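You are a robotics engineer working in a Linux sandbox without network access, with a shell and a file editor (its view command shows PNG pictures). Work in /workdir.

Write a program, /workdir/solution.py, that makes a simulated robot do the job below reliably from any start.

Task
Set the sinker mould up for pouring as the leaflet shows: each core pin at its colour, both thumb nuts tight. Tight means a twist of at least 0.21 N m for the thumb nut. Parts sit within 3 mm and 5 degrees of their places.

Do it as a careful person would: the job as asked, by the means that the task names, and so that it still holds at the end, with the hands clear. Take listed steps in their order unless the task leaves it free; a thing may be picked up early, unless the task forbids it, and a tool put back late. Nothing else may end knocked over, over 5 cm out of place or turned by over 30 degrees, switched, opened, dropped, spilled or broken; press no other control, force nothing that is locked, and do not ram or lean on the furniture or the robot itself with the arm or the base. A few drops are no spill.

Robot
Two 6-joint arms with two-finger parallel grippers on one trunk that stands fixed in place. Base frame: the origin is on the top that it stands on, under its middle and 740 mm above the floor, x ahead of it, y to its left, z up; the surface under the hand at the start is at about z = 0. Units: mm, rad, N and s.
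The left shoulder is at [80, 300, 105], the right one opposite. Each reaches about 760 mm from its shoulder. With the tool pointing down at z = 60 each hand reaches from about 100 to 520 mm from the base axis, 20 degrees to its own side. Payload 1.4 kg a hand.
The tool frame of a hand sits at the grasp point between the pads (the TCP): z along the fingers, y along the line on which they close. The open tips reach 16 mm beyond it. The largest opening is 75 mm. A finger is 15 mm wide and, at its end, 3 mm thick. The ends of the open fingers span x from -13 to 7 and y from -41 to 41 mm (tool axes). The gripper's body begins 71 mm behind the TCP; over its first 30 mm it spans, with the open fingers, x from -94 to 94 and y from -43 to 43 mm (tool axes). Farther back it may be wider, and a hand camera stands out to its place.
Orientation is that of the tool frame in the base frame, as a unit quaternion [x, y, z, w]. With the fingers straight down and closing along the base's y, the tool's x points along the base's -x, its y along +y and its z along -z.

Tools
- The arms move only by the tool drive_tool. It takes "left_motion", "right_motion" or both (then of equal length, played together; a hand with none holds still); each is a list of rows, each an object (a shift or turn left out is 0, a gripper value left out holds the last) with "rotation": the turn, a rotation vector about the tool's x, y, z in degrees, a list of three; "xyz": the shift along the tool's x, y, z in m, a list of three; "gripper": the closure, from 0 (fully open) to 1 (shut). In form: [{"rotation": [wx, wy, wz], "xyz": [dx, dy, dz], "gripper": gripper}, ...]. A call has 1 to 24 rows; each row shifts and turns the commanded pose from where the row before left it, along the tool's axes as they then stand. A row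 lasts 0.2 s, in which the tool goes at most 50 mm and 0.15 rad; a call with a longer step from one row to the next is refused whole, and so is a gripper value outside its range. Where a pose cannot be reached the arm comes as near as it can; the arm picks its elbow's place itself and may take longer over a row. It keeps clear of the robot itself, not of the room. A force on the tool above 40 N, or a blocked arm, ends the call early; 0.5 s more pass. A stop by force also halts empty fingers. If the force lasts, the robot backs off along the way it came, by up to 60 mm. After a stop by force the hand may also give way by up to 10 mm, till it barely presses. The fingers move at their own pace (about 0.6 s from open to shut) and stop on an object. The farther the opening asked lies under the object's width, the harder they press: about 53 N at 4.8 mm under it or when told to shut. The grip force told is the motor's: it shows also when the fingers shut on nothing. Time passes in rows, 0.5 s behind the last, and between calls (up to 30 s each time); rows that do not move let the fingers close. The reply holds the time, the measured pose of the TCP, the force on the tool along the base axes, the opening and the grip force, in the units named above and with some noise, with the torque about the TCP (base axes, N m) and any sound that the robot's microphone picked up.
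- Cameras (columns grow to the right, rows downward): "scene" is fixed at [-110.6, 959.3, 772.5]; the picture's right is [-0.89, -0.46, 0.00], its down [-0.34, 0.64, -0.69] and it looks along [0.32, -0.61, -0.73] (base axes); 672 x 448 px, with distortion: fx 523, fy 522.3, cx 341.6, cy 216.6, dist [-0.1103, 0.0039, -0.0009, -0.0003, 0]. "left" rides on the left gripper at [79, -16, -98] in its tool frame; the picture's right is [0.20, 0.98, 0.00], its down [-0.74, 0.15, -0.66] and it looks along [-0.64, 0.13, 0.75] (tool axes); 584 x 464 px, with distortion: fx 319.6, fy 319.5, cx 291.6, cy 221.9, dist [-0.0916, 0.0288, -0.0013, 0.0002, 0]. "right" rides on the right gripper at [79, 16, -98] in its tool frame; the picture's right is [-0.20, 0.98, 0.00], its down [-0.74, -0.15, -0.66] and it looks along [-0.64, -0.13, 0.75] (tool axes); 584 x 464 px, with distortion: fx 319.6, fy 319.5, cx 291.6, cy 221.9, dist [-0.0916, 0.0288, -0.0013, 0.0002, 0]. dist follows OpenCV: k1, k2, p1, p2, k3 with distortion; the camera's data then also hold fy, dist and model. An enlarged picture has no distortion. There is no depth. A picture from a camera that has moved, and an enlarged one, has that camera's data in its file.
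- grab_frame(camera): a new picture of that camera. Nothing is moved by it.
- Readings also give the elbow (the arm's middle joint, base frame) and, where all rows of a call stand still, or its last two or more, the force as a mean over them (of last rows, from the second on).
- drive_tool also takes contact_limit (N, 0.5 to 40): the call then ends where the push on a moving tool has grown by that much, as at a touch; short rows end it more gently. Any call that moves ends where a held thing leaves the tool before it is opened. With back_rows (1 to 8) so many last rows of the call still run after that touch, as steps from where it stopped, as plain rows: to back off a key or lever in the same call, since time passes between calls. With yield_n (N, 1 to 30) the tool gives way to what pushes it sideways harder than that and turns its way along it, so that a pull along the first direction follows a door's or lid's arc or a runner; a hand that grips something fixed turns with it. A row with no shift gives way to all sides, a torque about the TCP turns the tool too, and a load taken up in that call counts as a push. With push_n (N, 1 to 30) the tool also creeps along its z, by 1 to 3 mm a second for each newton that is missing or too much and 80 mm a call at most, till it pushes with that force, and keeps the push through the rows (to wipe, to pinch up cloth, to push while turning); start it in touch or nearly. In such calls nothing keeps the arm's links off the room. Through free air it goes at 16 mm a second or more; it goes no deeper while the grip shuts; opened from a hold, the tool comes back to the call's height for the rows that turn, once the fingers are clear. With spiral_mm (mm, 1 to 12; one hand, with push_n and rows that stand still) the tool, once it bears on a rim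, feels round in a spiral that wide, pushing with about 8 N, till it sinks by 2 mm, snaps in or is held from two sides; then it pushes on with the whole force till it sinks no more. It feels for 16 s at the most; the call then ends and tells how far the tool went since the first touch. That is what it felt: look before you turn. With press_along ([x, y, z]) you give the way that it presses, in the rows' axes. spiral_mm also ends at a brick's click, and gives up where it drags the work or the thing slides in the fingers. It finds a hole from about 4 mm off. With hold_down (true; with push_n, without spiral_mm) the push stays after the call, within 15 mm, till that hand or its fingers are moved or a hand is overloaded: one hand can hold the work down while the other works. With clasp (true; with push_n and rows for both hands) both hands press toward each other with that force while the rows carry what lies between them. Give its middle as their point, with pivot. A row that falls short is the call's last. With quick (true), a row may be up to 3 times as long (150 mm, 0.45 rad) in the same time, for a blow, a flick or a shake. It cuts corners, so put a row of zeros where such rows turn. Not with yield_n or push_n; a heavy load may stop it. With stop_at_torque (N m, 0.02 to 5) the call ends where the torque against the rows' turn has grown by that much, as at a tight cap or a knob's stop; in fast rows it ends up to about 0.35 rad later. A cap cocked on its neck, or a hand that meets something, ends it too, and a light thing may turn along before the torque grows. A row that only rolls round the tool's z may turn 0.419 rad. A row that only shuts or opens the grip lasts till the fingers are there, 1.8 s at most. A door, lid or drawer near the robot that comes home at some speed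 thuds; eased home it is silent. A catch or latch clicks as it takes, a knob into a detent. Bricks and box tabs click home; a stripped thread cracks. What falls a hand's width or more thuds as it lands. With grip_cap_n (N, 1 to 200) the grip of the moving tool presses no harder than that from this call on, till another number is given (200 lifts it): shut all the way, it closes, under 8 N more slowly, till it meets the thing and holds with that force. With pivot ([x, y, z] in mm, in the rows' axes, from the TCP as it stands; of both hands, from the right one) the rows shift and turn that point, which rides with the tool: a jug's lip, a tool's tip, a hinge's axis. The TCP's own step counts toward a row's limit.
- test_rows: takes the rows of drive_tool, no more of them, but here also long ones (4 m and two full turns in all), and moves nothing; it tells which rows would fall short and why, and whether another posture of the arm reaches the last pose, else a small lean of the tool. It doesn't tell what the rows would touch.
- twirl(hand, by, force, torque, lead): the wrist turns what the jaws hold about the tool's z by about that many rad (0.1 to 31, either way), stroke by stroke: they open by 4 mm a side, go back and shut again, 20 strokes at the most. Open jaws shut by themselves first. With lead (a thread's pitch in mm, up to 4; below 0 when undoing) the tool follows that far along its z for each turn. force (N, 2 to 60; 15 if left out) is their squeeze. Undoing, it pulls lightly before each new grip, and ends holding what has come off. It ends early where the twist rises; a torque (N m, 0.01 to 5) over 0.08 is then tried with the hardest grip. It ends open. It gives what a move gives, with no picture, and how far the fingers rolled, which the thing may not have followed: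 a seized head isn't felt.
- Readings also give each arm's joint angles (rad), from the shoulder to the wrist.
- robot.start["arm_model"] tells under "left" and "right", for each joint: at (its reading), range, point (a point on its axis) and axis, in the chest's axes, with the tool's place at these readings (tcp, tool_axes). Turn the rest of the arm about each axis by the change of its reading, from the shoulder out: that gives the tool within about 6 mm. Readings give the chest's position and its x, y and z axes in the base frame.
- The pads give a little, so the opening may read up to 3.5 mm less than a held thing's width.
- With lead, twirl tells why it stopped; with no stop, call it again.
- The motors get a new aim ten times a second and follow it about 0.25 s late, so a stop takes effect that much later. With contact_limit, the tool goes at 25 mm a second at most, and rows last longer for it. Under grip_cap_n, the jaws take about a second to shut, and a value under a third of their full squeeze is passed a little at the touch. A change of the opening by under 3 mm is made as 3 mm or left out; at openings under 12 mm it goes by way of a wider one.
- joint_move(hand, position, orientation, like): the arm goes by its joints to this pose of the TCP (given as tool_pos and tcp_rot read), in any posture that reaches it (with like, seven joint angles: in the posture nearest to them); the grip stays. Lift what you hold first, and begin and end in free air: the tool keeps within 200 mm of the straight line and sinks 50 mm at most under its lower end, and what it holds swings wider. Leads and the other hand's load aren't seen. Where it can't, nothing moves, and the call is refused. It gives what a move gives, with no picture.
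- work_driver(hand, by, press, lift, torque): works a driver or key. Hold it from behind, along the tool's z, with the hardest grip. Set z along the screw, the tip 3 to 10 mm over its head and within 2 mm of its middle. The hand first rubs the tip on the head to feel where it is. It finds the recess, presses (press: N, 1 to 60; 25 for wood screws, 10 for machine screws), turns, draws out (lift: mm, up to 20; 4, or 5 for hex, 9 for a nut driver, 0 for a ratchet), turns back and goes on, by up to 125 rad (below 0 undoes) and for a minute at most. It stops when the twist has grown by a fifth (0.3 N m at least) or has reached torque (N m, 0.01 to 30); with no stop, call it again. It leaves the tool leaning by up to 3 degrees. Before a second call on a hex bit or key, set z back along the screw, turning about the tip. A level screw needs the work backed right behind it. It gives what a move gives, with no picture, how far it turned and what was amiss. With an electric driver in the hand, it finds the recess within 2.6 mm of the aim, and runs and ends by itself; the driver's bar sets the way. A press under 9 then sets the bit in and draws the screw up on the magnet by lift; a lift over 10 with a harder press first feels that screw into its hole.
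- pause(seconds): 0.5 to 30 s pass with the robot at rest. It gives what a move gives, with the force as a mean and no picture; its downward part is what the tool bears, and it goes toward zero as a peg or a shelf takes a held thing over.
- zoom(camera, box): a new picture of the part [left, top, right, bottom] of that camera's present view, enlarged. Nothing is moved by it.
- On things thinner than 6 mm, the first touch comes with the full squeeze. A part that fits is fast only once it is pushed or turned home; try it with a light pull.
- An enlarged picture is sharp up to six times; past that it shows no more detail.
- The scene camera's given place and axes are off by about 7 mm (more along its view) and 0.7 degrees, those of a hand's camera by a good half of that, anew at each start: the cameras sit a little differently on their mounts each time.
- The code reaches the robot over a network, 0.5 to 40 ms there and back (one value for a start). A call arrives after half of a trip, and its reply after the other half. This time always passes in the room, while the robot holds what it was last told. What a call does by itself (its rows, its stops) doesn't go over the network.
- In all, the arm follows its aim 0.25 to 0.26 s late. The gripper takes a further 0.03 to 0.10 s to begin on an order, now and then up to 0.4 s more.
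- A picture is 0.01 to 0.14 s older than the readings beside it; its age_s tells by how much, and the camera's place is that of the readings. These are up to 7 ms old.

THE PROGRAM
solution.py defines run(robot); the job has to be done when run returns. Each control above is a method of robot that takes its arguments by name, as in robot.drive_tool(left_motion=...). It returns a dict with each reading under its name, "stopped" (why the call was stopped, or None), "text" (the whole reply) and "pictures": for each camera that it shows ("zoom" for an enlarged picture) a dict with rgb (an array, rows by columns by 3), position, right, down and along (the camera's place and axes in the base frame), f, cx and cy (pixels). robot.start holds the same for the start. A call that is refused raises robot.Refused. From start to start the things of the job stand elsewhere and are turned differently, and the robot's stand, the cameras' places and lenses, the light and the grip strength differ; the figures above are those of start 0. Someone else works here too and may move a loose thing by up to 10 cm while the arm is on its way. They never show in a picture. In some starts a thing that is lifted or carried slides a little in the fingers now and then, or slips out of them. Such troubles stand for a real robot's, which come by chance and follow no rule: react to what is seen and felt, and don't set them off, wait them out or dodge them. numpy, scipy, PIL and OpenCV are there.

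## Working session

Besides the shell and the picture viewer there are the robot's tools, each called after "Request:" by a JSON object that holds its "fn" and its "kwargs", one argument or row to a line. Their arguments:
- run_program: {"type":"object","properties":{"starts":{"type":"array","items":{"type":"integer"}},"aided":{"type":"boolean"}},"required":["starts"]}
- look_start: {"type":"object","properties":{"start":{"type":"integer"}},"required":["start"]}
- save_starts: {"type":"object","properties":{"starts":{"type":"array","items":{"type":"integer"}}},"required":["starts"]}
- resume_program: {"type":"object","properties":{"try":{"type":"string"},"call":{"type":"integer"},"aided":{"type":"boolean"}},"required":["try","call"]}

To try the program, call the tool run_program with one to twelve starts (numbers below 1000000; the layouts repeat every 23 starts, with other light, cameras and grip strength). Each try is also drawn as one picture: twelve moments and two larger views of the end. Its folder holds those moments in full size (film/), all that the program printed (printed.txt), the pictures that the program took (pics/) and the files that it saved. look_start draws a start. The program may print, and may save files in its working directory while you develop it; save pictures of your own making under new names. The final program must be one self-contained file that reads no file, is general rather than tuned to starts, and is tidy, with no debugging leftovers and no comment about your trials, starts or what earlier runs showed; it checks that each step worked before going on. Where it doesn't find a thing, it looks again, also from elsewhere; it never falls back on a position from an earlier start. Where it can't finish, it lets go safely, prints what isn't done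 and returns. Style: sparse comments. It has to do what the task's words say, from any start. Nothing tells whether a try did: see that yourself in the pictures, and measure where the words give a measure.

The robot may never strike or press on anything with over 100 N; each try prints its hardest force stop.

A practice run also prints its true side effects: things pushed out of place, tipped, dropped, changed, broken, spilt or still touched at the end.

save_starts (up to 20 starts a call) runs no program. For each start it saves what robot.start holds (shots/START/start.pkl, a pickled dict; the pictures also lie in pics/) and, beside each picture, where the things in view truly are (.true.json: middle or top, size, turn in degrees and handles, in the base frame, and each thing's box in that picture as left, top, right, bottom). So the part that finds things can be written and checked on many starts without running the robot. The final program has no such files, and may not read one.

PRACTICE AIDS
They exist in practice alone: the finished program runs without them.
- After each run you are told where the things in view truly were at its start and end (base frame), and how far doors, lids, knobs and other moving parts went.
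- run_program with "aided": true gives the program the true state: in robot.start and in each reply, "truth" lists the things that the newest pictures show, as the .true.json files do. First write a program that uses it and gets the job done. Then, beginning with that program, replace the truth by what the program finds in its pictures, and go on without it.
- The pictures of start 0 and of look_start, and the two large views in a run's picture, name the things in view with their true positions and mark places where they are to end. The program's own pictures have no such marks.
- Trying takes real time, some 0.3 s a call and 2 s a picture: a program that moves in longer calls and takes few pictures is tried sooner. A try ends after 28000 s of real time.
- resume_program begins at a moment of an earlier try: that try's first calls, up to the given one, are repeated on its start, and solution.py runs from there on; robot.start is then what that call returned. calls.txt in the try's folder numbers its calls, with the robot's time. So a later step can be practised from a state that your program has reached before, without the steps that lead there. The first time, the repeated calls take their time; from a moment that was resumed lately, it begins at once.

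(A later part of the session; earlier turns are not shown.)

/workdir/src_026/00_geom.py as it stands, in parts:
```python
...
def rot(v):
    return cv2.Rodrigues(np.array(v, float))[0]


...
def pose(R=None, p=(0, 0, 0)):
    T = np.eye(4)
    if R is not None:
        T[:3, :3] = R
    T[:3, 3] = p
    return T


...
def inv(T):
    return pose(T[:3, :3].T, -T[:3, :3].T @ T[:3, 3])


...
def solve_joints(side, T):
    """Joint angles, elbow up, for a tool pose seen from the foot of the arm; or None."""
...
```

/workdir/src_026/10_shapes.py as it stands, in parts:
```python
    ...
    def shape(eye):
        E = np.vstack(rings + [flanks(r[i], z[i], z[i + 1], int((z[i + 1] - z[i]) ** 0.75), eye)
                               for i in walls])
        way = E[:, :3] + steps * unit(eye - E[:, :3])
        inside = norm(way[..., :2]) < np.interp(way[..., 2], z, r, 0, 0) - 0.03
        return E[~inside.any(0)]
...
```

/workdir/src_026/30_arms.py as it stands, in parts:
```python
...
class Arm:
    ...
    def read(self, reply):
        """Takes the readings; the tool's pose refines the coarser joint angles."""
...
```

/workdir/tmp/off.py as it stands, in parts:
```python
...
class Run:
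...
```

Request:
{"fn": "run_program", "kwargs": {
  "starts": [60,67,69,70,71,72,73,74,75,76,77,78]
}}

```text
start 60: the program ran to its end; ended at 1556 s after 1056 calls; force stops 0; side effects: none; picture: runs/027_start60/film.png
truly, at the start (base frame, mm): steel dowel middle [473.0, 153.0, 14.0], turned 68.0 degrees; steel dowel middle [431.0, 309.0, 14.0], turned 77.0 degrees; red core pin middle [150.0, 62.0, 6.0], turned 130.0 degrees; yellow core pin middle [224.0, 264.0, 14.0], turned 54.0 degrees; blue core pin middle [221.0, 166.0, 10.0], turned -57.0 degrees; mould top middle [446.0, -60.0, 8.0], turned 70.0 degrees; steel spacer middle [399.0, 80.0, 5.0], turned -20.0 degrees; steel spacer middle [487.0, -195.0, 5.0], turned 71.0 degrees; thumb nut middle [357.0, -149.0, 8.0], turned -91.0 degrees; thumb nut middle [202.0, -43.0, 8.0], turned -154.0 degrees; lime antenna middle [432.0, -290.0, 38.0], turned -90.0 degrees; balsa belly middle [352.0, -290.0, 34.0], turned -90.0 degrees; peg board middle [354.0, -290.0, 17.0], turned -90.0 degrees; white collar middle [417.0, -375.0, 5.0], turned -90.0 degrees; pin board middle [330.0, 193.0, 10.0], turned -90.0 degrees; orange crown middle [427.0, -445.0, 15.0], turned -90.0 degrees
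truly, at the end (base frame, mm): red core pin middle [317.0, 43.0, 26.0], turned -90.0 degrees; yellow core pin middle [316.0, 10.0, 26.0], turned -90.0 degrees; blue core pin middle [317.0, -23.0, 26.0], turned -90.0 degrees; mould top middle [332.0, 10.0, 34.0], turned -90.0 degrees; steel spacer middle [327.0, 82.0, 47.0], turned -19.0 degrees; steel spacer middle [326.0, -63.0, 47.0], turned 114.0 degrees; thumb nut middle [326.0, 82.0, 59.0], turned 31.0 degrees; thumb nut middle [326.0, -62.0, 59.0], turned -163.0 degrees; float stem middle [272.0, -290.0, 86.0], turned -90.0 degrees; balsa belly middle [352.0, -290.0, 34.0], turned -90.0 degrees; peg board middle [354.0, -290.0, 17.0], turned -90.0 degrees; lime antenna middle [432.0, -290.0, 38.0], turned -90.0 degrees; pin board middle [330.0, 193.0, 10.0], turned -90.0 degrees; white collar middle [417.0, -375.0, 5.0], turned -90.0 degrees; orange crown middle [427.0, -445.0, 15.0], turned -90.0 degrees; black band middle [327.0, -535.0, 5.0], turned -90.0 degrees
The mould is set up.

start 67: the program ran to its end; ended at 1414 s after 947 calls; force stops 0; side effects: none; picture: runs/027_start67/film.png
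truly, at the start (base frame, mm): steel dowel middle [401.0, 26.0, 14.0], turned -3.0 degrees; steel dowel middle [130.0, 274.0, 14.0], turned -137.0 degrees; red core pin middle [264.0, 335.0, 14.0], turned -108.0 degrees; yellow core pin middle [277.0, 442.0, 9.0], turned 141.0 degrees; mould top middle [373.0, 164.0, 8.0], turned 87.0 degrees; steel spacer middle [160.0, 108.0, 5.0], turned -7.0 degrees; steel spacer middle [431.0, 217.0, 5.0], turned -80.0 degrees; thumb nut middle [294.0, 17.0, 8.0], turned -82.0 degrees; thumb nut middle [399.0, -19.0, 8.0], turned -127.0 degrees; orange crown middle [377.0, -295.0, 15.0], turned -90.0 degrees; white collar middle [367.0, -225.0, 5.0], turned -90.0 degrees; red sight bead middle [417.0, -380.0, 10.0], turned -90.0 degrees; pin board middle [322.0, 363.0, 10.0], turned -108.0 degrees; large brass ring middle [352.0, -375.0, 5.0], turned -90.0 degrees; lime antenna middle [382.0, -140.0, 38.0], turned -90.0 degrees; pike float leaflet middle [581.0, -265.0, 133.0], turned -90.0 degrees
truly, at the end (base frame, mm): steel dowel middle [295.0, 214.0, 27.0], turned 86.0 degrees; steel dowel middle [295.0, 106.0, 27.0], turned -106.0 degrees; red core pin middle [267.0, 193.0, 26.0], turned -91.0 degrees; yellow core pin middle [267.0, 160.0, 26.0], turned -91.0 degrees; blue core pin middle [267.0, 127.0, 26.0], turned -91.0 degrees; mould top middle [282.0, 160.0, 34.0], turned -90.0 degrees; steel spacer middle [276.0, 232.0, 47.0], turned 69.0 degrees; steel spacer middle [276.0, 87.0, 47.0], turned -61.0 degrees; thumb nut middle [276.0, 232.0, 59.0], turned -63.0 degrees; thumb nut middle [276.0, 88.0, 59.0], turned -66.0 degrees; float stem middle [222.0, -140.0, 86.0], turned -90.0 degrees; small steel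 ring middle [207.0, -370.0, 5.0], turned -90.0 degrees; black band middle [277.0, -385.0, 5.0], turned -90.0 degrees; orange crown middle [377.0, -295.0, 15.0], turned -90.0 degrees; balsa belly middle [302.0, -140.0, 34.0], turned -90.0 degrees; pin board middle [322.0, 363.0, 10.0], turned -108.0 degrees
The mould is set up.

start 69: the program ran to its end; ended at 1336 s after 902 calls; force stops 0; side effects: none; picture: runs/027_start69/film.png
truly, at the start (base frame, mm): steel dowel middle [99.0, 586.0, 14.0], turned -172.0 degrees; steel dowel middle [318.0, 629.0, 14.0], turned -160.0 degrees; red core pin middle [79.0, 460.0, 6.0], turned 133.0 degrees; yellow core pin middle [199.0, 674.0, 6.0], turned 85.0 degrees; blue core pin middle [273.0, 537.0, 15.0], turned -87.0 degrees; mould top middle [384.0, 224.0, 8.0], turned 81.0 degrees; steel spacer middle [340.0, 357.0, 5.0], turned 159.0 degrees; thumb nut middle [279.0, 192.0, 8.0], turned 82.0 degrees; thumb nut middle [224.0, 159.0, 8.0], turned -119.0 degrees; red sight bead middle [417.0, -180.0, 10.0], turned -90.0 degrees; large brass ring middle [352.0, -175.0, 5.0], turned -90.0 degrees; sinker mould leaflet middle [551.0, 434.0, 133.0], turned -88.0 degrees; orange crown middle [377.0, -95.0, 15.0], turned -90.0 degrees; lime antenna middle [382.0, 60.0, 38.0], turned -90.0 degrees; balsa belly middle [302.0, 60.0, 34.0], turned -90.0 degrees; pin board middle [320.0, 539.0, 10.0], turned -87.0 degrees
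truly, at the end (base frame, mm): steel dowel middle [295.0, 414.0, 27.0], turned 38.0 degrees; steel dowel middle [295.0, 306.0, 27.0], turned 141.0 degrees; red core pin middle [267.0, 393.0, 26.0], turned -90.0 degrees; yellow core pin middle [266.0, 360.0, 26.0], turned -90.0 degrees; blue core pin middle [267.0, 327.0, 26.0], turned -90.0 degrees; mould top middle [281.0, 360.0, 34.0], turned -90.0 degrees; steel spacer middle [276.0, 432.0, 47.0], turned 174.0 degrees; steel spacer middle [276.0, 289.0, 47.0], turned 86.0 degrees; thumb nut middle [276.0, 288.0, 59.0], turned 100.0 degrees; thumb nut middle [276.0, 432.0, 59.0], turned -102.0 degrees; black band middle [277.0, -185.0, 5.0], turned -90.0 degrees; pin board middle [320.0, 539.0, 10.0], turned -87.0 degrees; red sight bead middle [417.0, -180.0, 10.0], turned -90.0 degrees; orange crown middle [377.0, -95.0, 15.0], turned -90.0 degrees; white collar middle [367.0, -25.0, 5.0], turned -90.0 degrees; float stem middle [222.0, 60.0, 86.0], turned -90.0 degrees
The mould is set up.

start 70: the program ran to its end; ended at 1370 s after 919 calls; force stops 0; side effects: none; picture: runs/027_start70/film.png
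truly, at the start (base frame, mm): steel dowel middle [173.0, 259.0, 14.0], turned -174.0 degrees; red core pin middle [274.0, 405.0, 14.0], turned -92.0 degrees; blue core pin middle [276.0, 449.0, 15.0], turned -92.0 degrees; mould top middle [391.0, 138.0, 8.0], turned -108.0 degrees; steel spacer middle [384.0, 307.0, 5.0], turned -158.0 degrees; steel spacer middle [156.0, 218.0, 5.0], turned 37.0 degrees; thumb nut middle [280.0, 106.0, 8.0], turned -93.0 degrees; thumb nut middle [184.0, 38.0, 8.0], turned -66.0 degrees; red sight bead middle [417.0, -280.0, 10.0], turned -90.0 degrees; large brass ring middle [352.0, -275.0, 5.0], turned -90.0 degrees; orange crown middle [377.0, -195.0, 15.0], turned -90.0 degrees; sinker mould leaflet middle [566.0, 265.0, 133.0], turned -90.0 degrees; pin board middle [323.0, 447.0, 10.0], turned -92.0 degrees; white collar middle [367.0, -125.0, 5.0], turned -90.0 degrees; pike float leaflet middle [581.0, -165.0, 133.0], turned -90.0 degrees; lime antenna middle [382.0, -40.0, 38.0], turned -90.0 degrees
truly, at the end (base frame, mm): steel dowel middle [295.0, 314.0, 27.0], turned -138.0 degrees; steel dowel middle [295.0, 206.0, 27.0], turned -54.0 degrees; red core pin middle [267.0, 293.0, 26.0], turned -90.0 degrees; yellow core pin middle [268.0, 260.0, 26.0], turned -89.0 degrees; blue core pin middle [267.0, 227.0, 26.0], turned -90.0 degrees; mould top middle [282.0, 260.0, 34.0], turned -90.0 degrees; steel spacer middle [277.0, 188.0, 47.0], turned 171.0 degrees; steel spacer middle [276.0, 332.0, 47.0], turned 52.0 degrees; thumb nut middle [276.0, 332.0, 59.0], turned -60.0 degrees; thumb nut middle [276.0, 188.0, 59.0], turned -18.0 degrees; large brass ring middle [352.0, -275.0, 5.0], turned -90.0 degrees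; orange crown middle [377.0, -195.0, 15.0], turned -90.0 degrees; red sight bead middle [417.0, -280.0, 10.0], turned -90.0 degrees; pin board middle [323.0, 447.0, 10.0], turned -92.0 degrees; white collar middle [367.0, -125.0, 5.0], turned -90.0 degrees; float stem middle [222.0, -40.0, 86.0], turned -90.0 degrees
The mould is set up.

start 71: the program ran to its end; ended at 1436 s after 969 calls; force stops 0; side effects: none; picture: runs/027_start71/film.png
truly, at the start (base frame, mm): steel dowel middle [278.0, 477.0, 5.0], turned 180.0 degrees; steel dowel middle [245.0, 620.0, 22.0], turned 94.0 degrees; red core pin middle [191.0, 453.0, 8.0], turned -146.0 degrees; yellow core pin middle [78.0, 647.0, 6.0], turned 47.0 degrees; blue core pin middle [93.0, 502.0, 6.0], turned 14.0 degrees; mould top middle [398.0, 346.0, 8.0], turned -93.0 degrees; steel spacer middle [383.0, 213.0, 5.0], turned 11.0 degrees; steel spacer middle [435.0, 156.0, 5.0], turned 113.0 degrees; thumb nut middle [225.0, 213.0, 8.0], turned -112.0 degrees; thumb nut middle [265.0, 157.0, 8.0], turned 44.0 degrees; red sight bead middle [417.0, -180.0, 10.0], turned -90.0 degrees; large brass ring middle [352.0, -175.0, 5.0], turned -90.0 degrees; sinker mould leaflet middle [573.0, 379.0, 133.0], turned -92.0 degrees; black band middle [277.0, -185.0, 5.0], turned -90.0 degrees; orange crown middle [377.0, -95.0, 15.0], turned -90.0 degrees; small steel ring middle [207.0, -170.0, 5.0], turned -90.0 degrees
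truly, at the end (base frame, mm): steel dowel middle [295.0, 306.0, 28.0], turned -144.0 degrees; steel dowel middle [295.0, 414.0, 27.0], turned 60.0 degrees; red core pin middle [267.0, 393.0, 26.0], turned -90.0 degrees; yellow core pin middle [267.0, 360.0, 26.0], turned -90.0 degrees; blue core pin middle [267.0, 327.0, 26.0], turned -90.0 degrees; mould top middle [282.0, 360.0, 34.0], turned -90.0 degrees; steel spacer middle [276.0, 433.0, 47.0], turned 55.0 degrees; steel spacer middle [276.0, 287.0, 47.0], turned -171.0 degrees; thumb nut middle [276.0, 288.0, 59.0], turned -91.0 degrees; thumb nut middle [276.0, 432.0, 59.0], turned 124.0 degrees; black band middle [277.0, -185.0, 5.0], turned -90.0 degrees; pin board middle [307.0, 585.0, 10.0], turned -89.0 degrees; red sight bead middle [417.0, -180.0, 10.0], turned -90.0 degrees; orange crown middle [377.0, -95.0, 15.0], turned -90.0 degrees; float stem middle [222.0, 60.0, 86.0], turned -90.0 degrees; balsa belly middle [302.0, 60.0, 34.0], turned -90.0 degrees
The mould is set up.

start 72: the program ran to its end; ended at 1553 s after 1051 calls; force stops 0; side effects: none; picture: runs/027_start72/film.png
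truly, at the start (base frame, mm): steel dowel middle [551.0, 277.0, 14.0], turned 30.0 degrees; steel dowel middle [394.0, 14.0, 14.0], turned -106.0 degrees; red core pin middle [270.0, 80.0, 15.0], turned -5.0 degrees; yellow core pin middle [159.0, 236.0, 6.0], turned 140.0 degrees; blue core pin middle [106.0, 0.0, 6.0], turned 178.0 degrees; mould top middle [335.0, 312.0, 8.0], turned -9.0 degrees; steel spacer middle [452.0, 12.0, 5.0], turned -78.0 degrees; steel spacer middle [492.0, 69.0, 5.0], turned -160.0 degrees; thumb nut middle [414.0, -91.0, 8.0], turned -145.0 degrees; thumb nut middle [410.0, -214.0, 8.0], turned -32.0 degrees; lime antenna middle [432.0, -290.0, 38.0], turned -90.0 degrees; balsa belly middle [352.0, -290.0, 34.0], turned -90.0 degrees; peg board middle [354.0, -290.0, 17.0], turned -90.0 degrees; white collar middle [417.0, -375.0, 5.0], turned -90.0 degrees; float stem middle [272.0, -290.0, 86.0], turned -90.0 degrees; pin board middle [357.0, 197.0, 10.0], turned -90.0 degrees
truly, at the end (base frame, mm): steel dowel middle [345.0, -44.0, 27.0], turned 179.0 degrees; red core pin middle [318.0, 43.0, 26.0], turned -90.0 degrees; yellow core pin middle [317.0, 10.0, 26.0], turned -90.0 degrees; blue core pin middle [317.0, -23.0, 26.0], turned -90.0 degrees; mould top middle [332.0, 10.0, 34.0], turned -90.0 degrees; steel spacer middle [326.0, 82.0, 47.0], turned -137.0 degrees; steel spacer middle [327.0, -62.0, 47.0], turned 169.0 degrees; thumb nut middle [326.0, -62.0, 59.0], turned -143.0 degrees; thumb nut middle [326.0, 82.0, 59.0], turned 61.0 degrees; float stem middle [272.0, -290.0, 86.0], turned -90.0 degrees; balsa belly middle [352.0, -290.0, 34.0], turned -90.0 degrees; small steel ring middle [257.0, -520.0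, 5.0], turned -90.0 degrees; peg board middle [354.0, -290.0, 17.0], turned -90.0 degrees; pin board middle [357.0, 197.0, 10.0], turned -90.0 degrees; black band middle [327.0, -535.0, 5.0], turned -90.0 degrees; white collar middle [417.0, -375.0, 5.0], turned -90.0 degrees
The mould is set up.

start 73: the program ran to its end; ended at 1294 s after 893 calls; force stops 0; side effects: none; picture: runs/027_start73/film.png
truly, at the start (base frame, mm): steel dowel middle [201.0, 448.0, 14.0], turned 30.0 degrees; steel dowel middle [448.0, 646.0, 14.0], turned 53.0 degrees; red core pin middle [173.0, 576.0, 9.0], turned -118.0 degrees; yellow core pin middle [225.0, 669.0, 6.0], turned 19.0 degrees; blue core pin middle [355.0, 634.0, 6.0], turned -81.0 degrees; mould top middle [398.0, 315.0, 8.0], turned 85.0 degrees; steel spacer middle [123.0, 477.0, 5.0], turned 74.0 degrees; steel spacer middle [170.0, 311.0, 5.0], turned 98.0 degrees; thumb nut middle [274.0, 207.0, 8.0], turned -105.0 degrees; thumb nut middle [333.0, 144.0, 8.0], turned -41.0 degrees; red sight bead middle [417.0, -180.0, 10.0], turned -90.0 degrees; large brass ring middle [352.0, -175.0, 5.0], turned -90.0 degrees; sinker mould leaflet middle [581.0, 400.0, 133.0], turned -89.0 degrees; orange crown middle [377.0, -95.0, 15.0], turned -90.0 degrees; lime antenna middle [382.0, 60.0, 38.0], turned -90.0 degrees; balsa belly middle [302.0, 60.0, 34.0], turned -90.0 degrees
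truly, at the end (base frame, mm): steel dowel middle [295.0, 306.0, 27.0], turned 15.0 degrees; steel dowel middle [295.0, 414.0, 27.0], turned -157.0 degrees; red core pin middle [265.0, 393.0, 26.0], turned -90.0 degrees; yellow core pin middle [266.0, 360.0, 26.0], turned -90.0 degrees; blue core pin middle [267.0, 327.0, 26.0], turned -90.0 degrees; mould top middle [281.0, 360.0, 34.0], turned -90.0 degrees; steel spacer middle [277.0, 288.0, 47.0], turned -1.0 degrees; steel spacer middle [276.0, 432.0, 47.0], turned 113.0 degrees; thumb nut middle [276.0, 288.0, 59.0], turned -88.0 degrees; thumb nut middle [276.0, 432.0, 59.0], turned 8.0 degrees; large brass ring middle [352.0, -175.0, 5.0], turned -90.0 degrees; pin board middle [289.0, 543.0, 10.0], turned -90.0 degrees; red sight bead middle [417.0, -180.0, 10.0], turned -90.0 degrees; orange crown middle [377.0, -95.0, 15.0], turned -90.0 degrees; balsa belly middle [302.0, 60.0, 34.0], turned -90.0 degrees; pike float leaflet middle [581.0, -65.0, 133.0], turned -90.0 degrees
The mould is set up.

start 74: the program ran to its end; ended at 1269 s after 870 calls; force stops 0; side effects: none; picture: runs/027_start74/film.png
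truly, at the start (base frame, mm): steel dowel middle [163.0, 499.0, 14.0], turned -103.0 degrees; steel dowel middle [385.0, 678.0, 14.0], turned -175.0 degrees; red core pin middle [174.0, 430.0, 8.0], turned -121.0 degrees; yellow core pin middle [258.0, 600.0, 14.0], turned -2.0 degrees; blue core pin middle [113.0, 559.0, 6.0], turned -106.0 degrees; mould top middle [396.0, 366.0, 8.0], turned 79.0 degrees; steel spacer middle [400.0, 168.0, 5.0], turned 43.0 degrees; steel spacer middle [313.0, 130.0, 5.0], turned 51.0 degrees; thumb nut middle [255.0, 194.0, 8.0], turned -115.0 degrees; thumb nut middle [406.0, 219.0, 8.0], turned -114.0 degrees; red sight bead middle [417.0, -180.0, 10.0], turned -90.0 degrees; large brass ring middle [352.0, -175.0, 5.0], turned -90.0 degrees; sinker mould leaflet middle [564.0, 395.0, 133.0], turned -90.0 degrees; black band middle [277.0, -185.0, 5.0], turned -90.0 degrees; orange crown middle [377.0, -95.0, 15.0], turned -90.0 degrees; lime antenna middle [382.0, 60.0, 38.0], turned -90.0 degrees
truly, at the end (base frame, mm): steel dowel middle [295.0, 306.0, 27.0], turned -133.0 degrees; steel dowel middle [295.0, 414.0, 27.0], turned -146.0 degrees; red core pin middle [267.0, 393.0, 26.0], turned -90.0 degrees; yellow core pin middle [266.0, 360.0, 26.0], turned -90.0 degrees; blue core pin middle [267.0, 327.0, 26.0], turned -90.0 degrees; mould top middle [282.0, 360.0, 34.0], turned -90.0 degrees; steel spacer middle [276.0, 432.0, 47.0], turned 85.0 degrees; steel spacer middle [275.0, 288.0, 47.0], turned 56.0 degrees; thumb nut middle [276.0, 432.0, 59.0], turned -95.0 degrees; thumb nut middle [276.0, 288.0, 59.0], turned -94.0 degrees; black band middle [277.0, -185.0, 5.0], turned -90.0 degrees; small steel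 ring middle [207.0, -170.0, 5.0], turned -90.0 degrees; large brass ring middle [352.0, -175.0, 5.0], turned -90.0 degrees; red sight bead middle [417.0, -180.0, 10.0], turned -90.0 degrees; pin board middle [324.0, 558.0, 10.0], turned -91.0 degrees; orange crown middle [377.0, -95.0, 15.0], turned -90.0 degrees
The mould is set up.

start 75: the program ran to its end; ended at 1327 s after 916 calls; force stops 0; side effects: none; picture: runs/027_start75/film.png
truly, at the start (base frame, mm): steel dowel middle [269.0, 585.0, 22.0], turned 63.0 degrees; steel dowel middle [250.0, 701.0, 14.0], turned -77.0 degrees; red core pin middle [6.0, 451.0, 6.0], turned 94.0 degrees; yellow core pin middle [38.0, 656.0, 6.0], turned 117.0 degrees; blue core pin middle [126.0, 612.0, 9.0], turned -92.0 degrees; mould top middle [334.0, 383.0, 8.0], turned -79.0 degrees; steel spacer middle [306.0, 181.0, 5.0], turned -86.0 degrees; steel spacer middle [99.0, 413.0, 5.0], turned 25.0 degrees; thumb nut middle [183.0, 241.0, 8.0], turned 147.0 degrees; thumb nut middle [331.0, 240.0, 8.0], turned 22.0 degrees; sinker mould leaflet middle [528.0, 416.0, 133.0], turned -92.0 degrees; red sight bead middle [367.0, -130.0, 10.0], turned -90.0 degrees; lime antenna middle [332.0, 110.0, 38.0], turned -90.0 degrees; balsa belly middle [252.0, 110.0, 34.0], turned -90.0 degrees; peg board middle [254.0, 110.0, 17.0], turned -90.0 degrees; orange crown middle [327.0, -45.0, 15.0], turned -90.0 degrees
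truly, at the end (base frame, mm): steel dowel middle [245.0, 356.0, 27.0], turned 50.0 degrees; steel dowel middle [245.0, 464.0, 27.0], turned 88.0 degrees; red core pin middle [217.0, 443.0, 26.0], turned -90.0 degrees; yellow core pin middle [217.0, 410.0, 26.0], turned -90.0 degrees; blue core pin middle [217.0, 377.0, 26.0], turned -90.0 degrees; mould top middle [231.0, 410.0, 34.0], turned -90.0 degrees; steel spacer middle [227.0, 338.0, 47.0], turned -101.0 degrees; steel spacer middle [226.0, 482.0, 47.0], turned -35.0 degrees; thumb nut middle [226.0, 338.0, 59.0], turned 137.0 degrees; thumb nut middle [226.0, 482.0, 59.0], turned 80.0 degrees; pin board middle [262.0, 592.0, 10.0], turned -94.0 degrees; black band middle [227.0, -135.0, 5.0], turned -90.0 degrees; red sight bead middle [367.0, -130.0, 10.0], turned -90.0 degrees; sinker mould leaflet middle [528.0, 416.0, 133.0], turned -92.0 degrees; float stem middle [172.0, 110.0, 86.0], turned -90.0 degrees; balsa belly middle [252.0, 110.0, 34.0], turned -90.0 degrees
The mould is set up.

start 76: the program ran to its end; ended at 1363 s after 923 calls; force stops 0; side effects: none; picture: runs/027_start76/film.png
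truly, at the start (base frame, mm): steel dowel middle [234.0, 538.0, 22.0], turned -68.0 degrees; steel dowel middle [140.0, 356.0, 14.0], turned -170.0 degrees; red core pin middle [206.0, 387.0, 15.0], turned 172.0 degrees; yellow core pin middle [107.0, 643.0, 6.0], turned -12.0 degrees; blue core pin middle [167.0, 578.0, 15.0], turned -103.0 degrees; mould top middle [399.0, 358.0, 8.0], turned -92.0 degrees; steel spacer middle [288.0, 187.0, 5.0], turned -169.0 degrees; steel spacer middle [411.0, 209.0, 5.0], turned 175.0 degrees; thumb nut middle [358.0, 211.0, 8.0], turned -81.0 degrees; thumb nut middle [130.0, 209.0, 8.0], turned -5.0 degrees; red sight bead middle [417.0, -180.0, 10.0], turned -90.0 degrees; large brass ring middle [352.0, -175.0, 5.0], turned -90.0 degrees; sinker mould leaflet middle [561.0, 385.0, 133.0], turned -93.0 degrees; orange crown middle [377.0, -95.0, 15.0], turned -90.0 degrees; lime antenna middle [382.0, 60.0, 38.0], turned -90.0 degrees; balsa belly middle [302.0, 60.0, 34.0], turned -90.0 degrees
truly, at the end (base frame, mm): steel dowel middle [295.0, 306.0, 27.0], turned -83.0 degrees; steel dowel middle [295.0, 414.0, 27.0], turned 174.0 degrees; red core pin middle [266.0, 393.0, 26.0], turned -91.0 degrees; yellow core pin middle [266.0, 360.0, 26.0], turned -91.0 degrees; blue core pin middle [267.0, 327.0, 26.0], turned -90.0 degrees; mould top middle [282.0, 360.0, 34.0], turned -90.0 degrees; steel spacer middle [276.0, 288.0, 47.0], turned -170.0 degrees; steel spacer middle [276.0, 432.0, 47.0], turned -138.0 degrees; thumb nut middle [276.0, 432.0, 59.0], turned -16.0 degrees; thumb nut middle [276.0, 288.0, 59.0], turned 1.0 degrees; pin board middle [212.0, 568.0, 10.0], turned -103.0 degrees; black band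 middle [277.0, -185.0, 5.0], turned -90.0 degrees; large brass ring middle [352.0, -175.0, 5.0], turned -90.0 degrees; red sight bead middle [417.0, -180.0, 10.0], turned -90.0 degrees; orange crown middle [377.0, -95.0, 15.0], turned -90.0 degrees; white collar middle [367.0, -25.0, 5.0], turned -90.0 degrees
The mould is set up.

start 77: the program ran to its end; ended at 1408 s after 949 calls; force stops 0; side effects: none; picture: runs/027_start77/film.png
truly, at the start (base frame, mm): steel dowel middle [222.0, 0.0, 14.0], turned -125.0 degrees; red core pin middle [222.0, 76.0, 9.0], turned 87.0 degrees; yellow core pin middle [179.0, 201.0, 6.0], turned 74.0 degrees; blue core pin middle [56.0, 105.0, 6.0], turned 84.0 degrees; mould top middle [426.0, -1.0, 8.0], turned -98.0 degrees; steel spacer middle [494.0, -124.0, 5.0], turned 115.0 degrees; steel spacer middle [132.0, -46.0, 5.0], turned 42.0 degrees; thumb nut middle [424.0, -137.0, 8.0], turned -104.0 degrees; thumb nut middle [196.0, -184.0, 8.0], turned 104.0 degrees; lime antenna middle [432.0, -290.0, 38.0], turned -90.0 degrees; balsa belly middle [352.0, -290.0, 34.0], turned -90.0 degrees; peg board middle [354.0, -290.0, 17.0], turned -90.0 degrees; float stem middle [272.0, -290.0, 86.0], turned -90.0 degrees; white collar middle [417.0, -375.0, 5.0], turned -90.0 degrees; pin board middle [357.0, 197.0, 10.0], turned -90.0 degrees; orange crown middle [427.0, -445.0, 15.0], turned -90.0 degrees
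truly, at the end (base frame, mm): steel dowel middle [345.0, 64.0, 27.0], turned -170.0 degrees; steel dowel middle [345.0, -44.0, 27.0], turned 7.0 degrees; red core pin middle [317.0, 43.0, 26.0], turned -90.0 degrees; yellow core pin middle [317.0, 10.0, 26.0], turned -90.0 degrees; blue core pin middle [317.0, -23.0, 26.0], turned -90.0 degrees; mould top middle [332.0, 10.0, 34.0], turned -90.0 degrees; steel spacer middle [326.0, -62.0, 47.0], turned -120.0 degrees; steel spacer middle [326.0, 81.0, 47.0], turned 116.0 degrees; thumb nut middle [326.0, 82.0, 59.0], turned 154.0 degrees; thumb nut middle [326.0, -62.0, 59.0], turned 94.0 degrees; float stem middle [272.0, -290.0, 86.0], turned -90.0 degrees; balsa belly middle [352.0, -290.0, 34.0], turned -90.0 degrees; small steel ring middle [257.0, -520.0, 5.0], turned -90.0 degrees; peg board middle [354.0, -290.0, 17.0], turned -90.0 degrees; pin board middle [357.0, 197.0, 10.0], turned -90.0 degrees; black band middle [327.0, -535.0, 5.0], turned -90.0 degrees
The mould is set up.

start 78: the program ran to its end; ended at 1449 s after 1007 calls; force stops 0; side effects: none; picture: runs/027_start78/film.png
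truly, at the start (base frame, mm): steel dowel middle [421.0, 259.0, 14.0], turned 137.0 degrees; steel dowel middle [281.0, 468.0, 14.0], turned -148.0 degrees; red core pin middle [192.0, 260.0, 7.0], turned 115.0 degrees; yellow core pin middle [60.0, 452.0, 6.0], turned 106.0 degrees; blue core pin middle [194.0, 359.0, 9.0], turned 27.0 degrees; mould top middle [399.0, 134.0, 8.0], turned 66.0 degrees; steel spacer middle [431.0, -1.0, 5.0], turned -44.0 degrees; steel spacer middle [48.0, -74.0, 5.0], turned -141.0 degrees; thumb nut middle [137.0, 84.0, 8.0], turned 129.0 degrees; thumb nut middle [239.0, -14.0, 8.0], turned -178.0 degrees; orange crown middle [377.0, -295.0, 15.0], turned -90.0 degrees; white collar middle [367.0, -225.0, 5.0], turned -90.0 degrees; red sight bead middle [417.0, -380.0, 10.0], turned -90.0 degrees; pin board middle [307.0, 347.0, 10.0], turned -90.0 degrees; large brass ring middle [352.0, -375.0, 5.0], turned -90.0 degrees; lime antenna middle [382.0, -140.0, 38.0], turned -90.0 degrees
truly, at the end (base frame, mm): steel dowel middle [295.0, 106.0, 27.0], turned 123.0 degrees; steel dowel middle [295.0, 214.0, 28.0], turned -163.0 degrees; red core pin middle [267.0, 193.0, 26.0], turned 75.0 degrees; yellow core pin middle [267.0, 160.0, 26.0], turned -90.0 degrees; blue core pin middle [266.0, 127.0, 26.0], turned 90.0 degrees; mould top middle [281.0, 160.0, 34.0], turned -90.0 degrees; steel spacer middle [276.0, 231.0, 47.0], turned -65.0 degrees; steel spacer middle [276.0, 87.0, 47.0], turned -96.0 degrees; thumb nut middle [276.0, 232.0, 59.0], turned 164.0 degrees; thumb nut middle [276.0, 88.0, 59.0], turned -174.0 degrees; float stem middle [222.0, -140.0, 86.0], turned -90.0 degrees; orange crown middle [377.0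, -295.0, 15.0], turned -90.0 degrees; balsa belly middle [302.0, -140.0, 34.0], turned -90.0 degrees; pin board middle [307.0, 347.0, 10.0], turned -90.0 degrees; large brass ring middle [352.0, -375.0, 5.0], turned -90.0 degrees; white collar middle [367.0, -225.0, 5.0], turned -90.0 degrees
The mould is set up.
```

```bash
cd /workdir; for d in runs/027_start*; do echo "## ${d##*start}: $(grep -E "TROUBLE in|MISHAP|LOSE|LOOK_FOR|LAY|PUSH_HOME|SOUND|REFUSED|TEST_ROWS|STOPPED" $d/log.txt | grep -v "torque" | cut -d']' -f2 | cut -c1-60 | tr '\n' ';')"; done; grep -E "placed red" runs/027_start73/log.txt; ls runs/027_start78 runs/027_start78/film; python - <<'EOF'
import cv2
im=cv2.imread('/workdir/runs/027_start78/film.png'); print(im.shape); h=im.shape[0]
cv2.imwrite('/workdir/tmp/m.png',im[int(h*.55):])
EOF
```

```text
## 60:  LAY yellow [200.   70.    6.5; LAY top [140. -80.   8.;
## 67:  LAY yellow [170.  190.    6.5;
## 69:  LAY red [170.  430.    6.5;
## 70:  LAY yellow [170.  430.    6.5; LOSE yellow[170.  430.    6.5; LAY yellow [350.  280.    6.5;
## 71:  LAY dowel [290. 220.   5.; LOSE dowel[290. 220.   5.; LOSE dowel[286.1 218.9   5. ; LAY dowel [200.   160.    14.48;
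## 72:  TROUBLE in insert the dowel is not at its place; LAY red [200.   70.    6.5;
## 73: 
## 74:  LOSE spacer[309.3 132.3   5. ;
## 75:  LOSE red[ 40.  447.8   6.8;
## 76:  TROUBLE in go no clear way; TROUBLE in go no clear way; LAY red [170.  430.    6.5; LAY yellow [ 50.  610.    6.5; STOPPED drive_tool stopped in row 6 (left hand): the held t; TROUBLE in install stopped in row 6 (left hand): the held t; MISHAP free_hands; LOSE nut[131.7 207.5  97. ;
## 77:  TROUBLE in insert the dowel is not at its place;
## 78:  TROUBLE in go the arm fell short; TROUBLE in install there is no way to set the yellow down; MISHAP free_hands; LAY yellow [350.  250.    6.5; LAY red [170.  160.    6.5;
[249 316s] placed red 0.75 [ 0.15 -0.89 -0.19  0.76  0.    0.19]
[334 424s] placed red 0.79 [ 0.16 -1.02 -0.02  1.09 -0.   -0.25]
runs/027_start78:
calls.txt
film
film.png
log.pkl
log.txt
map.png
pics
printed.txt
solution.py

runs/027_start78/film:
00_0s.png
01_44s.png
02_88s.png
03_125s.png
04_204s.png
05_322s.png
06_508s.png
07_666s.png
08_830s.png
09_973s.png
10_1199s.png
11_1449s.png
(1000, 1280, 3)
```

View /workdir/tmp/m.png

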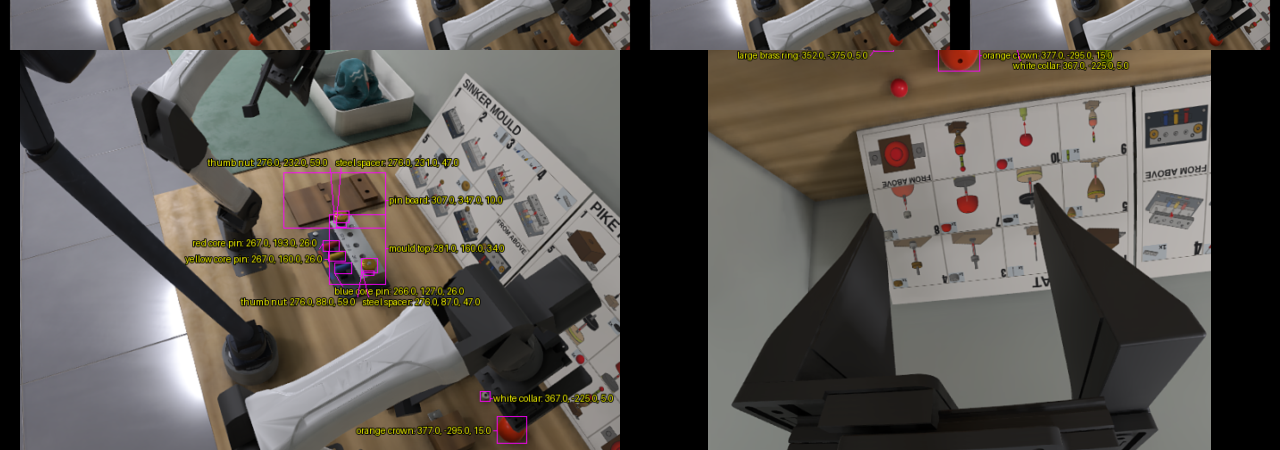

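```bash
cd /workdir; grep -B8 -A8 "fell short" runs/027_start78/log.txt | cut -c1-200; echo; grep -B5 -A10 "STOPPED.*held" runs/027_start76/log.txt | cut -c1-200; echo; grep -B4 -A4 "LOSE" runs/027_start70/log.txt | cut -c1-180
```

```text
[239 310s] ===== ['red', 'yellow']
[239 310s] plan yellow[ 85.7 460.1   6.6] z[-0.96 -0.29  0.  ] s0.83 [  0. -45.  26.] left 5.36 slack 1 grasp [ 0. 90.  8.  0.] z [-0. -0. -1.] q [-1.61 -0.43  2.58  1.01  1.62  1.82] stop None
[243 321s] go left [ 85. 459.  62.] [-1.61 -0.48  2.43  1.22  1.62  1.83] err [-0.7 -0.7 -0.7]
[244 321s] examine left yellow[ 85.7 460.1   6.6] z[-0.96 -0.29  0.  ] s0.83 -> yellow[ 85.3 460.3   6.6] z[-0.96 -0.28  0.01] s0.82
[246 326s]   glide z 35.12 miss [0.22 0.28 0.01] ()  F [-0.4, -0.8, -0.4]
[247 326s] examine left yellow[ 85.3 460.3   6.6] z[-0.96 -0.28  0.01] s0.83 -> yellow[ 85.5 460.5   6.7] z[-0.96 -0.28  0.01] s0.83
[249 332s]   glide z 18.15 miss [-0.77 -0.22 -0.09] (0.1,)  F [0.4, 0.5, 0.1]
[252 335s] load 0.83 w 11.80 [ 0.77  0.33 10.7 ] [-1.0, -0.0, 0.008]
[261 351s] TROUBLE in go the arm fell short
[263 353s] TROUBLE in install there is no way to set the yellow down
[263 353s] MISHAP free_hands
[265 355s] LAY yellow [350.  250.    6.5] [1. 0. 0.]
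[267 359s] go left [350. 250.  48.] [0.15 0.32 1.77 1.08 1.59 0.15] err [-0.2  0.1 -0.8]
[270 361s] load 0.84 w 11.80 [ 0.28  0.25 10.83] [-0.997, -0.0, 0.075]
[272 365s]   glide z 22.32 miss [-0.6   0.07 -0.88] ()  F [0.9, 0.7, 0.1]
[274 369s]   glide z 17.32 miss [ 0.07  0.   -0.07] (0.05, 0.015, 1.5)  F [0.7, -0.2, 1.6]
[281 377s] ===== ['red', 'yellow']

[698 994s] examine left nut[130.4 208.7   7.5] z[ 0.01 -0.    1.  ] s0.74 -> nut[130.5 206.9   7.5] z[-0. -0.  1.] s0.67
[700 998s]   glide z 36.51 miss [ 0.42  0.49 -0.87] ()  F [-0.4, -0.1, -0.2]
[701 998s] examine left nut[130.5 206.9   7.5] z[-0. -0.  1.] s0.74 -> nut[131.  206.9   7.5] z[0. 0. 1.] s0.67
[703 1002s]   glide z 19.52 miss [-0.14 -0.15  0.28] (0.1,)  F [-0.3, 0.3, 0.3]
[706 1006s] load 0.61 w 29.40 [-0.27  0.59 12.1 ] [-0.004, -0.007, -1.0]
[708 1008s] STOPPED drive_tool stopped in row 6 (left hand): the held thing left the tool; the commanded pose is now the measured one
[708 1008s] TROUBLE in install stopped in row 6 (left hand): the held thing left the tool; the commanded pose is now the measured one
[708 1008s] MISHAP free_hands
[713 1013s] LOSE nut[131.7 207.5  97. ] z[-0.  0.  1.] s0.74
[715 1018s] go left [332. 180. 337.] [-0.02 -0.19  1.41  1.48  1.01  1.85] err [ 0.1 -0.7 -1.1]
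[718 1018s] examine left nut[131.  205.8   7.1] z[-0. -0.  1.] s0.70 -> nut[131.  206.    7.5] z[0. 0. 1.] s0.78
[718 1018s] ===== ['nut']
[718 1018s] plan nut[131.  206.    7.5] z[0. 0. 1.] s0.78 [72.  -6.  59.5] left 1.60 slack 0 grasp [ 2.5  0.  18.   0. ] z [-0. -0. -1.] q [ 0.81 -0.42  2.56  0.96  1.61  0.54] stop None
[720 1026s] go left [130. 205.  65.] [ 0.81 -0.47  2.4   1.17  1.61  0.55] err [-0.8 -0.7  0.7]
[721 1026s] examine left nut[131.  206.    7.5] z[0. 0. 1.] s0.78 -> nut[131.5 205.8   7.5] z[-0.01 -0.    1.  ] s0.66
[723 1030s]   glide z 36.51 miss [-0.64  0.32 -0.36] ()  F [-0.9, 1.2, -0.3]

[281 382s]   glide z 18.26 miss [-0.77 -1.2  -0.67] (0.05, 0.015, 1.5)  F [0.1, -0.4, 1.8]
[285 387s] plan yellow[170.  430.    6.5] z[-0.87  0.5  -0.  ] s0.77 [  0. -45.  26.] left 0.67 slack 0 grasp [ 0. 90. 18.  0.] z [-0.  0. -1.] q [-1.08 -0.32  2.52  0.97  1.56  1.
[290 397s] go left [168. 429.  62.] [-1.09 -0.38  2.38  1.18  1.56  1.45] err [-1.7 -1.1 -1.3]
[291 397s] examine left yellow[170.  430.    6.5] z[-0.87  0.5  -0.  ] s0.77 -> yellow[180.8 440.4   6.6] z[-0.81  0.59  0.01] s0.00
[293 400s] LOSE yellow[170.  430.    6.5] z[-0.87  0.5  -0.  ] s0.77
[295 403s] go left [228. 425. 278.] [-0.91 -0.5   1.68  1.48  1.43  1.36] err [0.3 0.9 0.4]
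[298 403s] examine left yellow[178.9 351.2   5.9] z[-0.92  0.4   0.02] s0.85 -> yellow[179.  351.1   6.5] z[-0.92  0.4   0.  ] s0.68
[299 403s] examine left yellow[178.8 351.2   5.5] z[-0.92  0.4   0.03] s0.84 -> yellow[178.9 351.1   6.5] z[-0.92  0.4   0.  ] s0.68
[300 403s] examine left dowel[211.6 346.1   5. ] z[0. 1. 0.] s0.53 -> dowel[211.4 346.    5. ] z[0. 1. 0.] s0.51
```

```bash
cd /workdir; sed -n 20,200p src/30_arms.py
```

```text
def densified(path, step):
    legs = [np.linspace(a, b, int(abs(b - a).max() / step) + 2)[1:] for a, b in zip(path, path[1:])]
    return np.vstack([path[0], *legs])


class Arm:
    """An arm, with the errors of its joint readings, of its foot and of its camera's mount."""

    def __init__(self, robot, name):
        self.robot, self.name, self.side = robot, name, SIDES[name]
        self.foot = shift(60, 300 * self.side, 0)
        self.error = np.zeros(18)
        self.home = np.delete(robot.start[f'{name}_joint angles'], 2)
        self.refit()
        self.read(robot.start)
        told = inv(self.nominal(self.q)) @ camera_pose(robot.start['pictures'][name])
        self.mount = pose(told[:3, :3], (78.56, -16.3 * self.side, -97.8))
        self.aim, self.sag = self.q, np.zeros(6)
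        self.drift = np.inf  # rows since the commanded pose was last set outright
        self.load = self.hold = self.grasp = self.origin = None

    def refit(self):
        """Places the foot, taking the readings of the TCP's position to be right in the home posture."""
        told, true = (links(self.side, self.home + error)[-1][:3, 3] for error in (0, self.error[:6]))
        self.base = self.foot @ nudge(self.error[6:12]) @ shift(*told - true)

    def nominal(self, q):
        return self.foot @ links(self.side, q)[-1]

    def frames(self, q):
        return self.base @ np.array(links(self.side, q + self.error[:6]))

    def tool(self, q=None):
        return self.frames(self.q if q is None else q)[-1]

    def guarded(self, q):
        shoulder, upper_arm = self.foot @ links(self.side, q)[:2]
        return np.vstack(list(map(carry, (np.eye(4), self.foot, shoulder, upper_arm), GUARDED)))

    def camera(self, q=None):
        return self.tool(q) @ self.mount @ nudge(self.error[12:])

    def jacobian(self, q, point):
        F = self.frames(q)[:6]
        signs = np.array([-self.side, 1, 1, 1, -self.side, -self.side])[:, None]
        return twists(signs * F[range(6), :3, (2, 1, 1, 1, 0, 2)], F[:, :3, 3], point)

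    def joints(self, T):
        q = solve_joints(self.side, inv(self.base) @ T)
        if q is not None:
            q = q - self.error[:6]
            if np.all(q > JOINT_LOW + 0.035) and np.all(q < JOINT_HIGH - 0.035):
                return q
        return None

    def read(self, reply):
        """Takes the readings; the tool's pose refines the coarser joint angles."""
        def get(key):
            return np.array(reply[f'{self.name}_{key}'], float)
        q = np.delete(get('joint angles'), 2)
        told = pose(Rotation.from_quat(get('tcp_rot')).as_matrix(), get('tool_pos'))
        J = self.jacobian(q, self.tool(q)[:3, 3])
        weighted = J.T * np.repeat([1e-4, 1], 3)
        self.q = q + np.linalg.solve(weighted @ J + np.eye(6), weighted @ between(self.nominal(q), told))
        self.width, self.twist = float(get('gripper_width')), get('ft_torque')[2]

    def call(self, control, **options):
        """Runs a control that may leave the commanded pose anywhere near the measured one."""
        try:
            reply = getattr(self.robot, control)(**options)
        except self.robot.Refused as refusal:
            raise Trouble(str(refusal)) from refusal
        self.read(reply)
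        self.aim, self.drift = self.q, np.inf
        if reply['stopped']:
            raise Trouble(reply['stopped'])

    def lead(self, q, press=0.):
        """How far the aim has to lie from q to bear the load and press down with that force."""
        T = self.tool(q) @ self.hold if self.load else self.tool(q)
        lift = (self.load.kind.weight if self.load else 0) - press
        return self.sag + lift * self.jacobian(q, T[:3, 3])[2] / STIFFNESS

    def jump(self, q):
        """Goes by the joints, which sets the commanded pose outright."""
        self.sag = np.zeros(6)
        aim = np.clip(q + self.lead(q), JOINT_LOW + 0.01, JOINT_HIGH - 0.01)
        T = self.nominal(aim)
        self.call('joint_move', hand=self.name, position=T[:3, 3].tolist(), like=np.insert(aim, 2, 0).tolist(),
                  orientation=Rotation.from_matrix(T[:3, :3]).as_quat().tolist())
        self.aim, self.drift = aim, 0

    def regain(self):
        """Takes the arm up again where a stop has left it."""
        self.call('pause', seconds=1.)
        self.jump(self.q)

    def drive(self, aims, width=None, **options):
        aims = np.clip(aims, JOINT_LOW, JOINT_HIGH)
        poses = [self.nominal(self.aim)]
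        for a, b in zip([self.aim, *aims], aims):
            n = int(rows_between(poses[-1], self.nominal(b)) * 1.05) + 1
            poses += [self.nominal(q) for q in np.linspace(a, b, n + 1)[1:]]
        rows = [{'xyz': (S[:3, 3] / 1000).tolist(), 'rotation': np.degrees(rotvec(S[:3, :3])).tolist()}
                for S in (inv(A) @ B for A, B in zip(poses, poses[1:]))]
        if width is not None:
            rows[0]['gripper'] = float(np.clip(1 - width / OPEN, 0, 1))
        drift = self.drift + len(rows)
        for i in range(0, len(rows), 24):
            motion = {self.name + '_motion': rows[i:i + 24]}
            with suppress(self.robot.Refused):
                if len(rows) > 3 and 'would meet' in self.robot.test_rows(**motion)['text']:
                    raise Trouble('the arm would meet the robot')
            self.call('drive_tool', **motion, **options)
        self.aim, self.drift = aims[-1], drift

    def grip(self, width, **options):
        self.drive([self.aim] * 2, width, **options)

    def eased(self, path, pace, press=0.):
        """Aims that ease along a path of joint angles, each joint led by its friction."""
        dense = densified([self.q, *path], 0.03)
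        tools = [self.nominal(q) for q in dense]
        way = np.cumsum([0] + [rows_between(A, B) + 1e-6 for A, B in zip(tools, tools[1:])])
        n = int(way[-1] / pace) + 3
        steps = np.minimum(np.minimum(np.arange(n), np.arange(n)[::-1]) + 1, 3)
        marks = np.cumsum([0, *steps]) / steps.sum() * way[-1]
        stations = np.column_stack([np.interp(marks, way, angles) for angles in dense.T])
        aims, ahead = [], np.zeros(6)
        for last, q in zip(stations, stations[1:]):
            ahead = np.clip(ahead + 2 * (q - last), -PLAY, PLAY)
            aims.append(q + ahead + self.lead(q, press))
        return aims

    def rocked(self, q, point, size, press=0.):
        """Aims that rock the hand about a point, less and less, to shake the joints' friction off."""
        J = self.jacobian(q, apply(self.tool(q), point))
        axis = size * self.frames(q)[0][:3, :3] @ (0.8, 1, 0.3)
        swing = np.clip(np.linalg.lstsq(J, np.r_[0, 0, 0, axis], rcond=None)[0], -2 * size, 2 * size)
        return [q + self.lead(q, press) + swing * (-1) ** i * share
                for i, share in enumerate(np.r_[np.linspace(1, 0.1, 11), 0])]

    def follow(self, path, pace, width=None, press=0., **options):
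        aims = self.eased(path, pace, press)
        self.drive(aims + aims[-1:] * 2, width, **options)

    def line_to(self, T):
        start = self.tool()
        d = between(start, T)
        path = [self.joints(moved(start, d * s)) for s in np.linspace(0, 1, int(norm(d[:3]) / 12) + 2)[1:]]
        if path[-1] is None:
            raise Trouble('out of reach')
        return [q for q in path if q is not None]

    def glide(self, T, point, pace=0.2, rock=0.025, press=0.):
        """Goes straight to T; gives by how much that point of the hand misses its place."""
        path = self.line_to(T)
        self.drive(self.eased(path, pace) + self.rocked(path[-1], point, rock, press))
        return apply(self.tool(), point) - apply(T, point)

    def press(self, T, point, force):
        """Presses straight down towards T with that force and eases off; gives the miss."""
        q = self.line_to(T)[-1]
        ramp = [q + self.lead(q, share * force) for share in np.linspace(0, 1, 6)]
        self.drive(ramp + self.rocked(q, point, 0.015, force) + ramp[::-1])
        return apply(self.tool(), point) - apply(T, point)

    def wring(self, start, turn):
        """Aims that far clockwise of the upright pose start, with no push aside; gives how far it has got."""
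        got = -between(start, self.tool())[5]
        q = self.line_to(start @ pose(rz(got)))[-1]
        self.drive([q + self.sag - (turn - got) * STIFFNESS[5] / STIFFNESS * self.jacobian(q, start[:3, 3])[5]] * 3)
        return got

    def relax(self):
        self.drive([self.q + self.sag] * 2)

    def settle(self, T, point, within):
        """Glides to T in free air, and learns how far the joints rest from their aim."""
```

```bash
cd /workdir; cat > tmp/t.py <<'EOF'
exec(open('/workdir/tmp/off.py').read())
r=Run('/workdir/runs/027_start78'); a=r.rig.arms['left']; T=None
for n,c,k,rep in r.L['calls']:
    if c=='joint_move' and k['hand']=='left': T=pose(Rotation.from_quat(k['orientation']).as_matrix(),k['position']); Ts=[T]
    elif c=='drive_tool' and 'left_motion' in k and T is not None:
        Ts=[]
        for w in k['left_motion']: T=T@pose(rot(np.radians(w['rotation'])),np.array(w['xyz'])*1000); Ts.append(T)
    else:
        if 252<n<264: print(n,c)
        continue
    if 252<n<264:
        a.read(rep); print(n,c,len(Ts),rep['clock'],'cmd',solve_joints(1,inv(a.foot)@Ts[-1]),Ts[-1][:3,3],'got',a.q,rep['left_tool_pos'],rep['left_wrist_force'],rep['text'][:330].split('\n')[0])
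EOF
python tmp/t.py
```

```text
254 drive_tool 9 337.2 cmd [-1.6  -0.48  2.42  1.22  1.62  1.82] [ 88.93 455.59  64.99] got [-1.61 -0.47  2.42  1.22  1.62  1.81] [88.8, 454.6, 63.1] [0.2, -0.7, -0.4] clock: 337.2
255 joint_move 1 338.8 cmd [-1.61 -0.48  2.39  1.25  1.62  1.81] [ 88.77 454.57  70.99] got [-1.6  -0.48  2.4   1.25  1.62  1.82] [89.2, 453.2, 69.2] [-0.2, -2.7, -2.5] clock: 338.8
257 drive_tool 24 344.2 cmd [-0.55 -0.23  2.23  1.16  1.6   1.2 ] [237.64 366.47  73.67] got [-0.55 -0.23  2.24  1.16  1.6   1.21] [236.5, 366.6, 72.6] [-1.3, -0.4, -1.6] clock: 344.2
259 drive_tool 24 349.5 cmd [0.55 0.01 2.04 1.11 1.59 0.57] [242.38 163.19  68.74] got [0.49 0.02 2.06 1.22 1.85 0.55] [242.5, 229.3, 71.0] [1.9, 14.2, 0.7] clock: 349.5
261 drive_tool 3 350.6 cmd [0.57 0.02 2.03 1.11 1.59 0.56] [240.96 160.27  68.56] got [0.51 0.02 2.06 1.22 1.87 0.54] [242.4, 229.8, 71.9] [3.0, 18.5, -0.9] clock: 350.6
262 pause
263 joint_move 1 352.9 cmd [0.51 0.02 2.06 1.23 1.87 0.54] [242.22 229.79  71.95] got [0.5  0.02 2.06 1.24 1.89 0.54] [242.5, 235.4, 73.3] [-1.7, 0.4, -2.3] clock: 352.9
```

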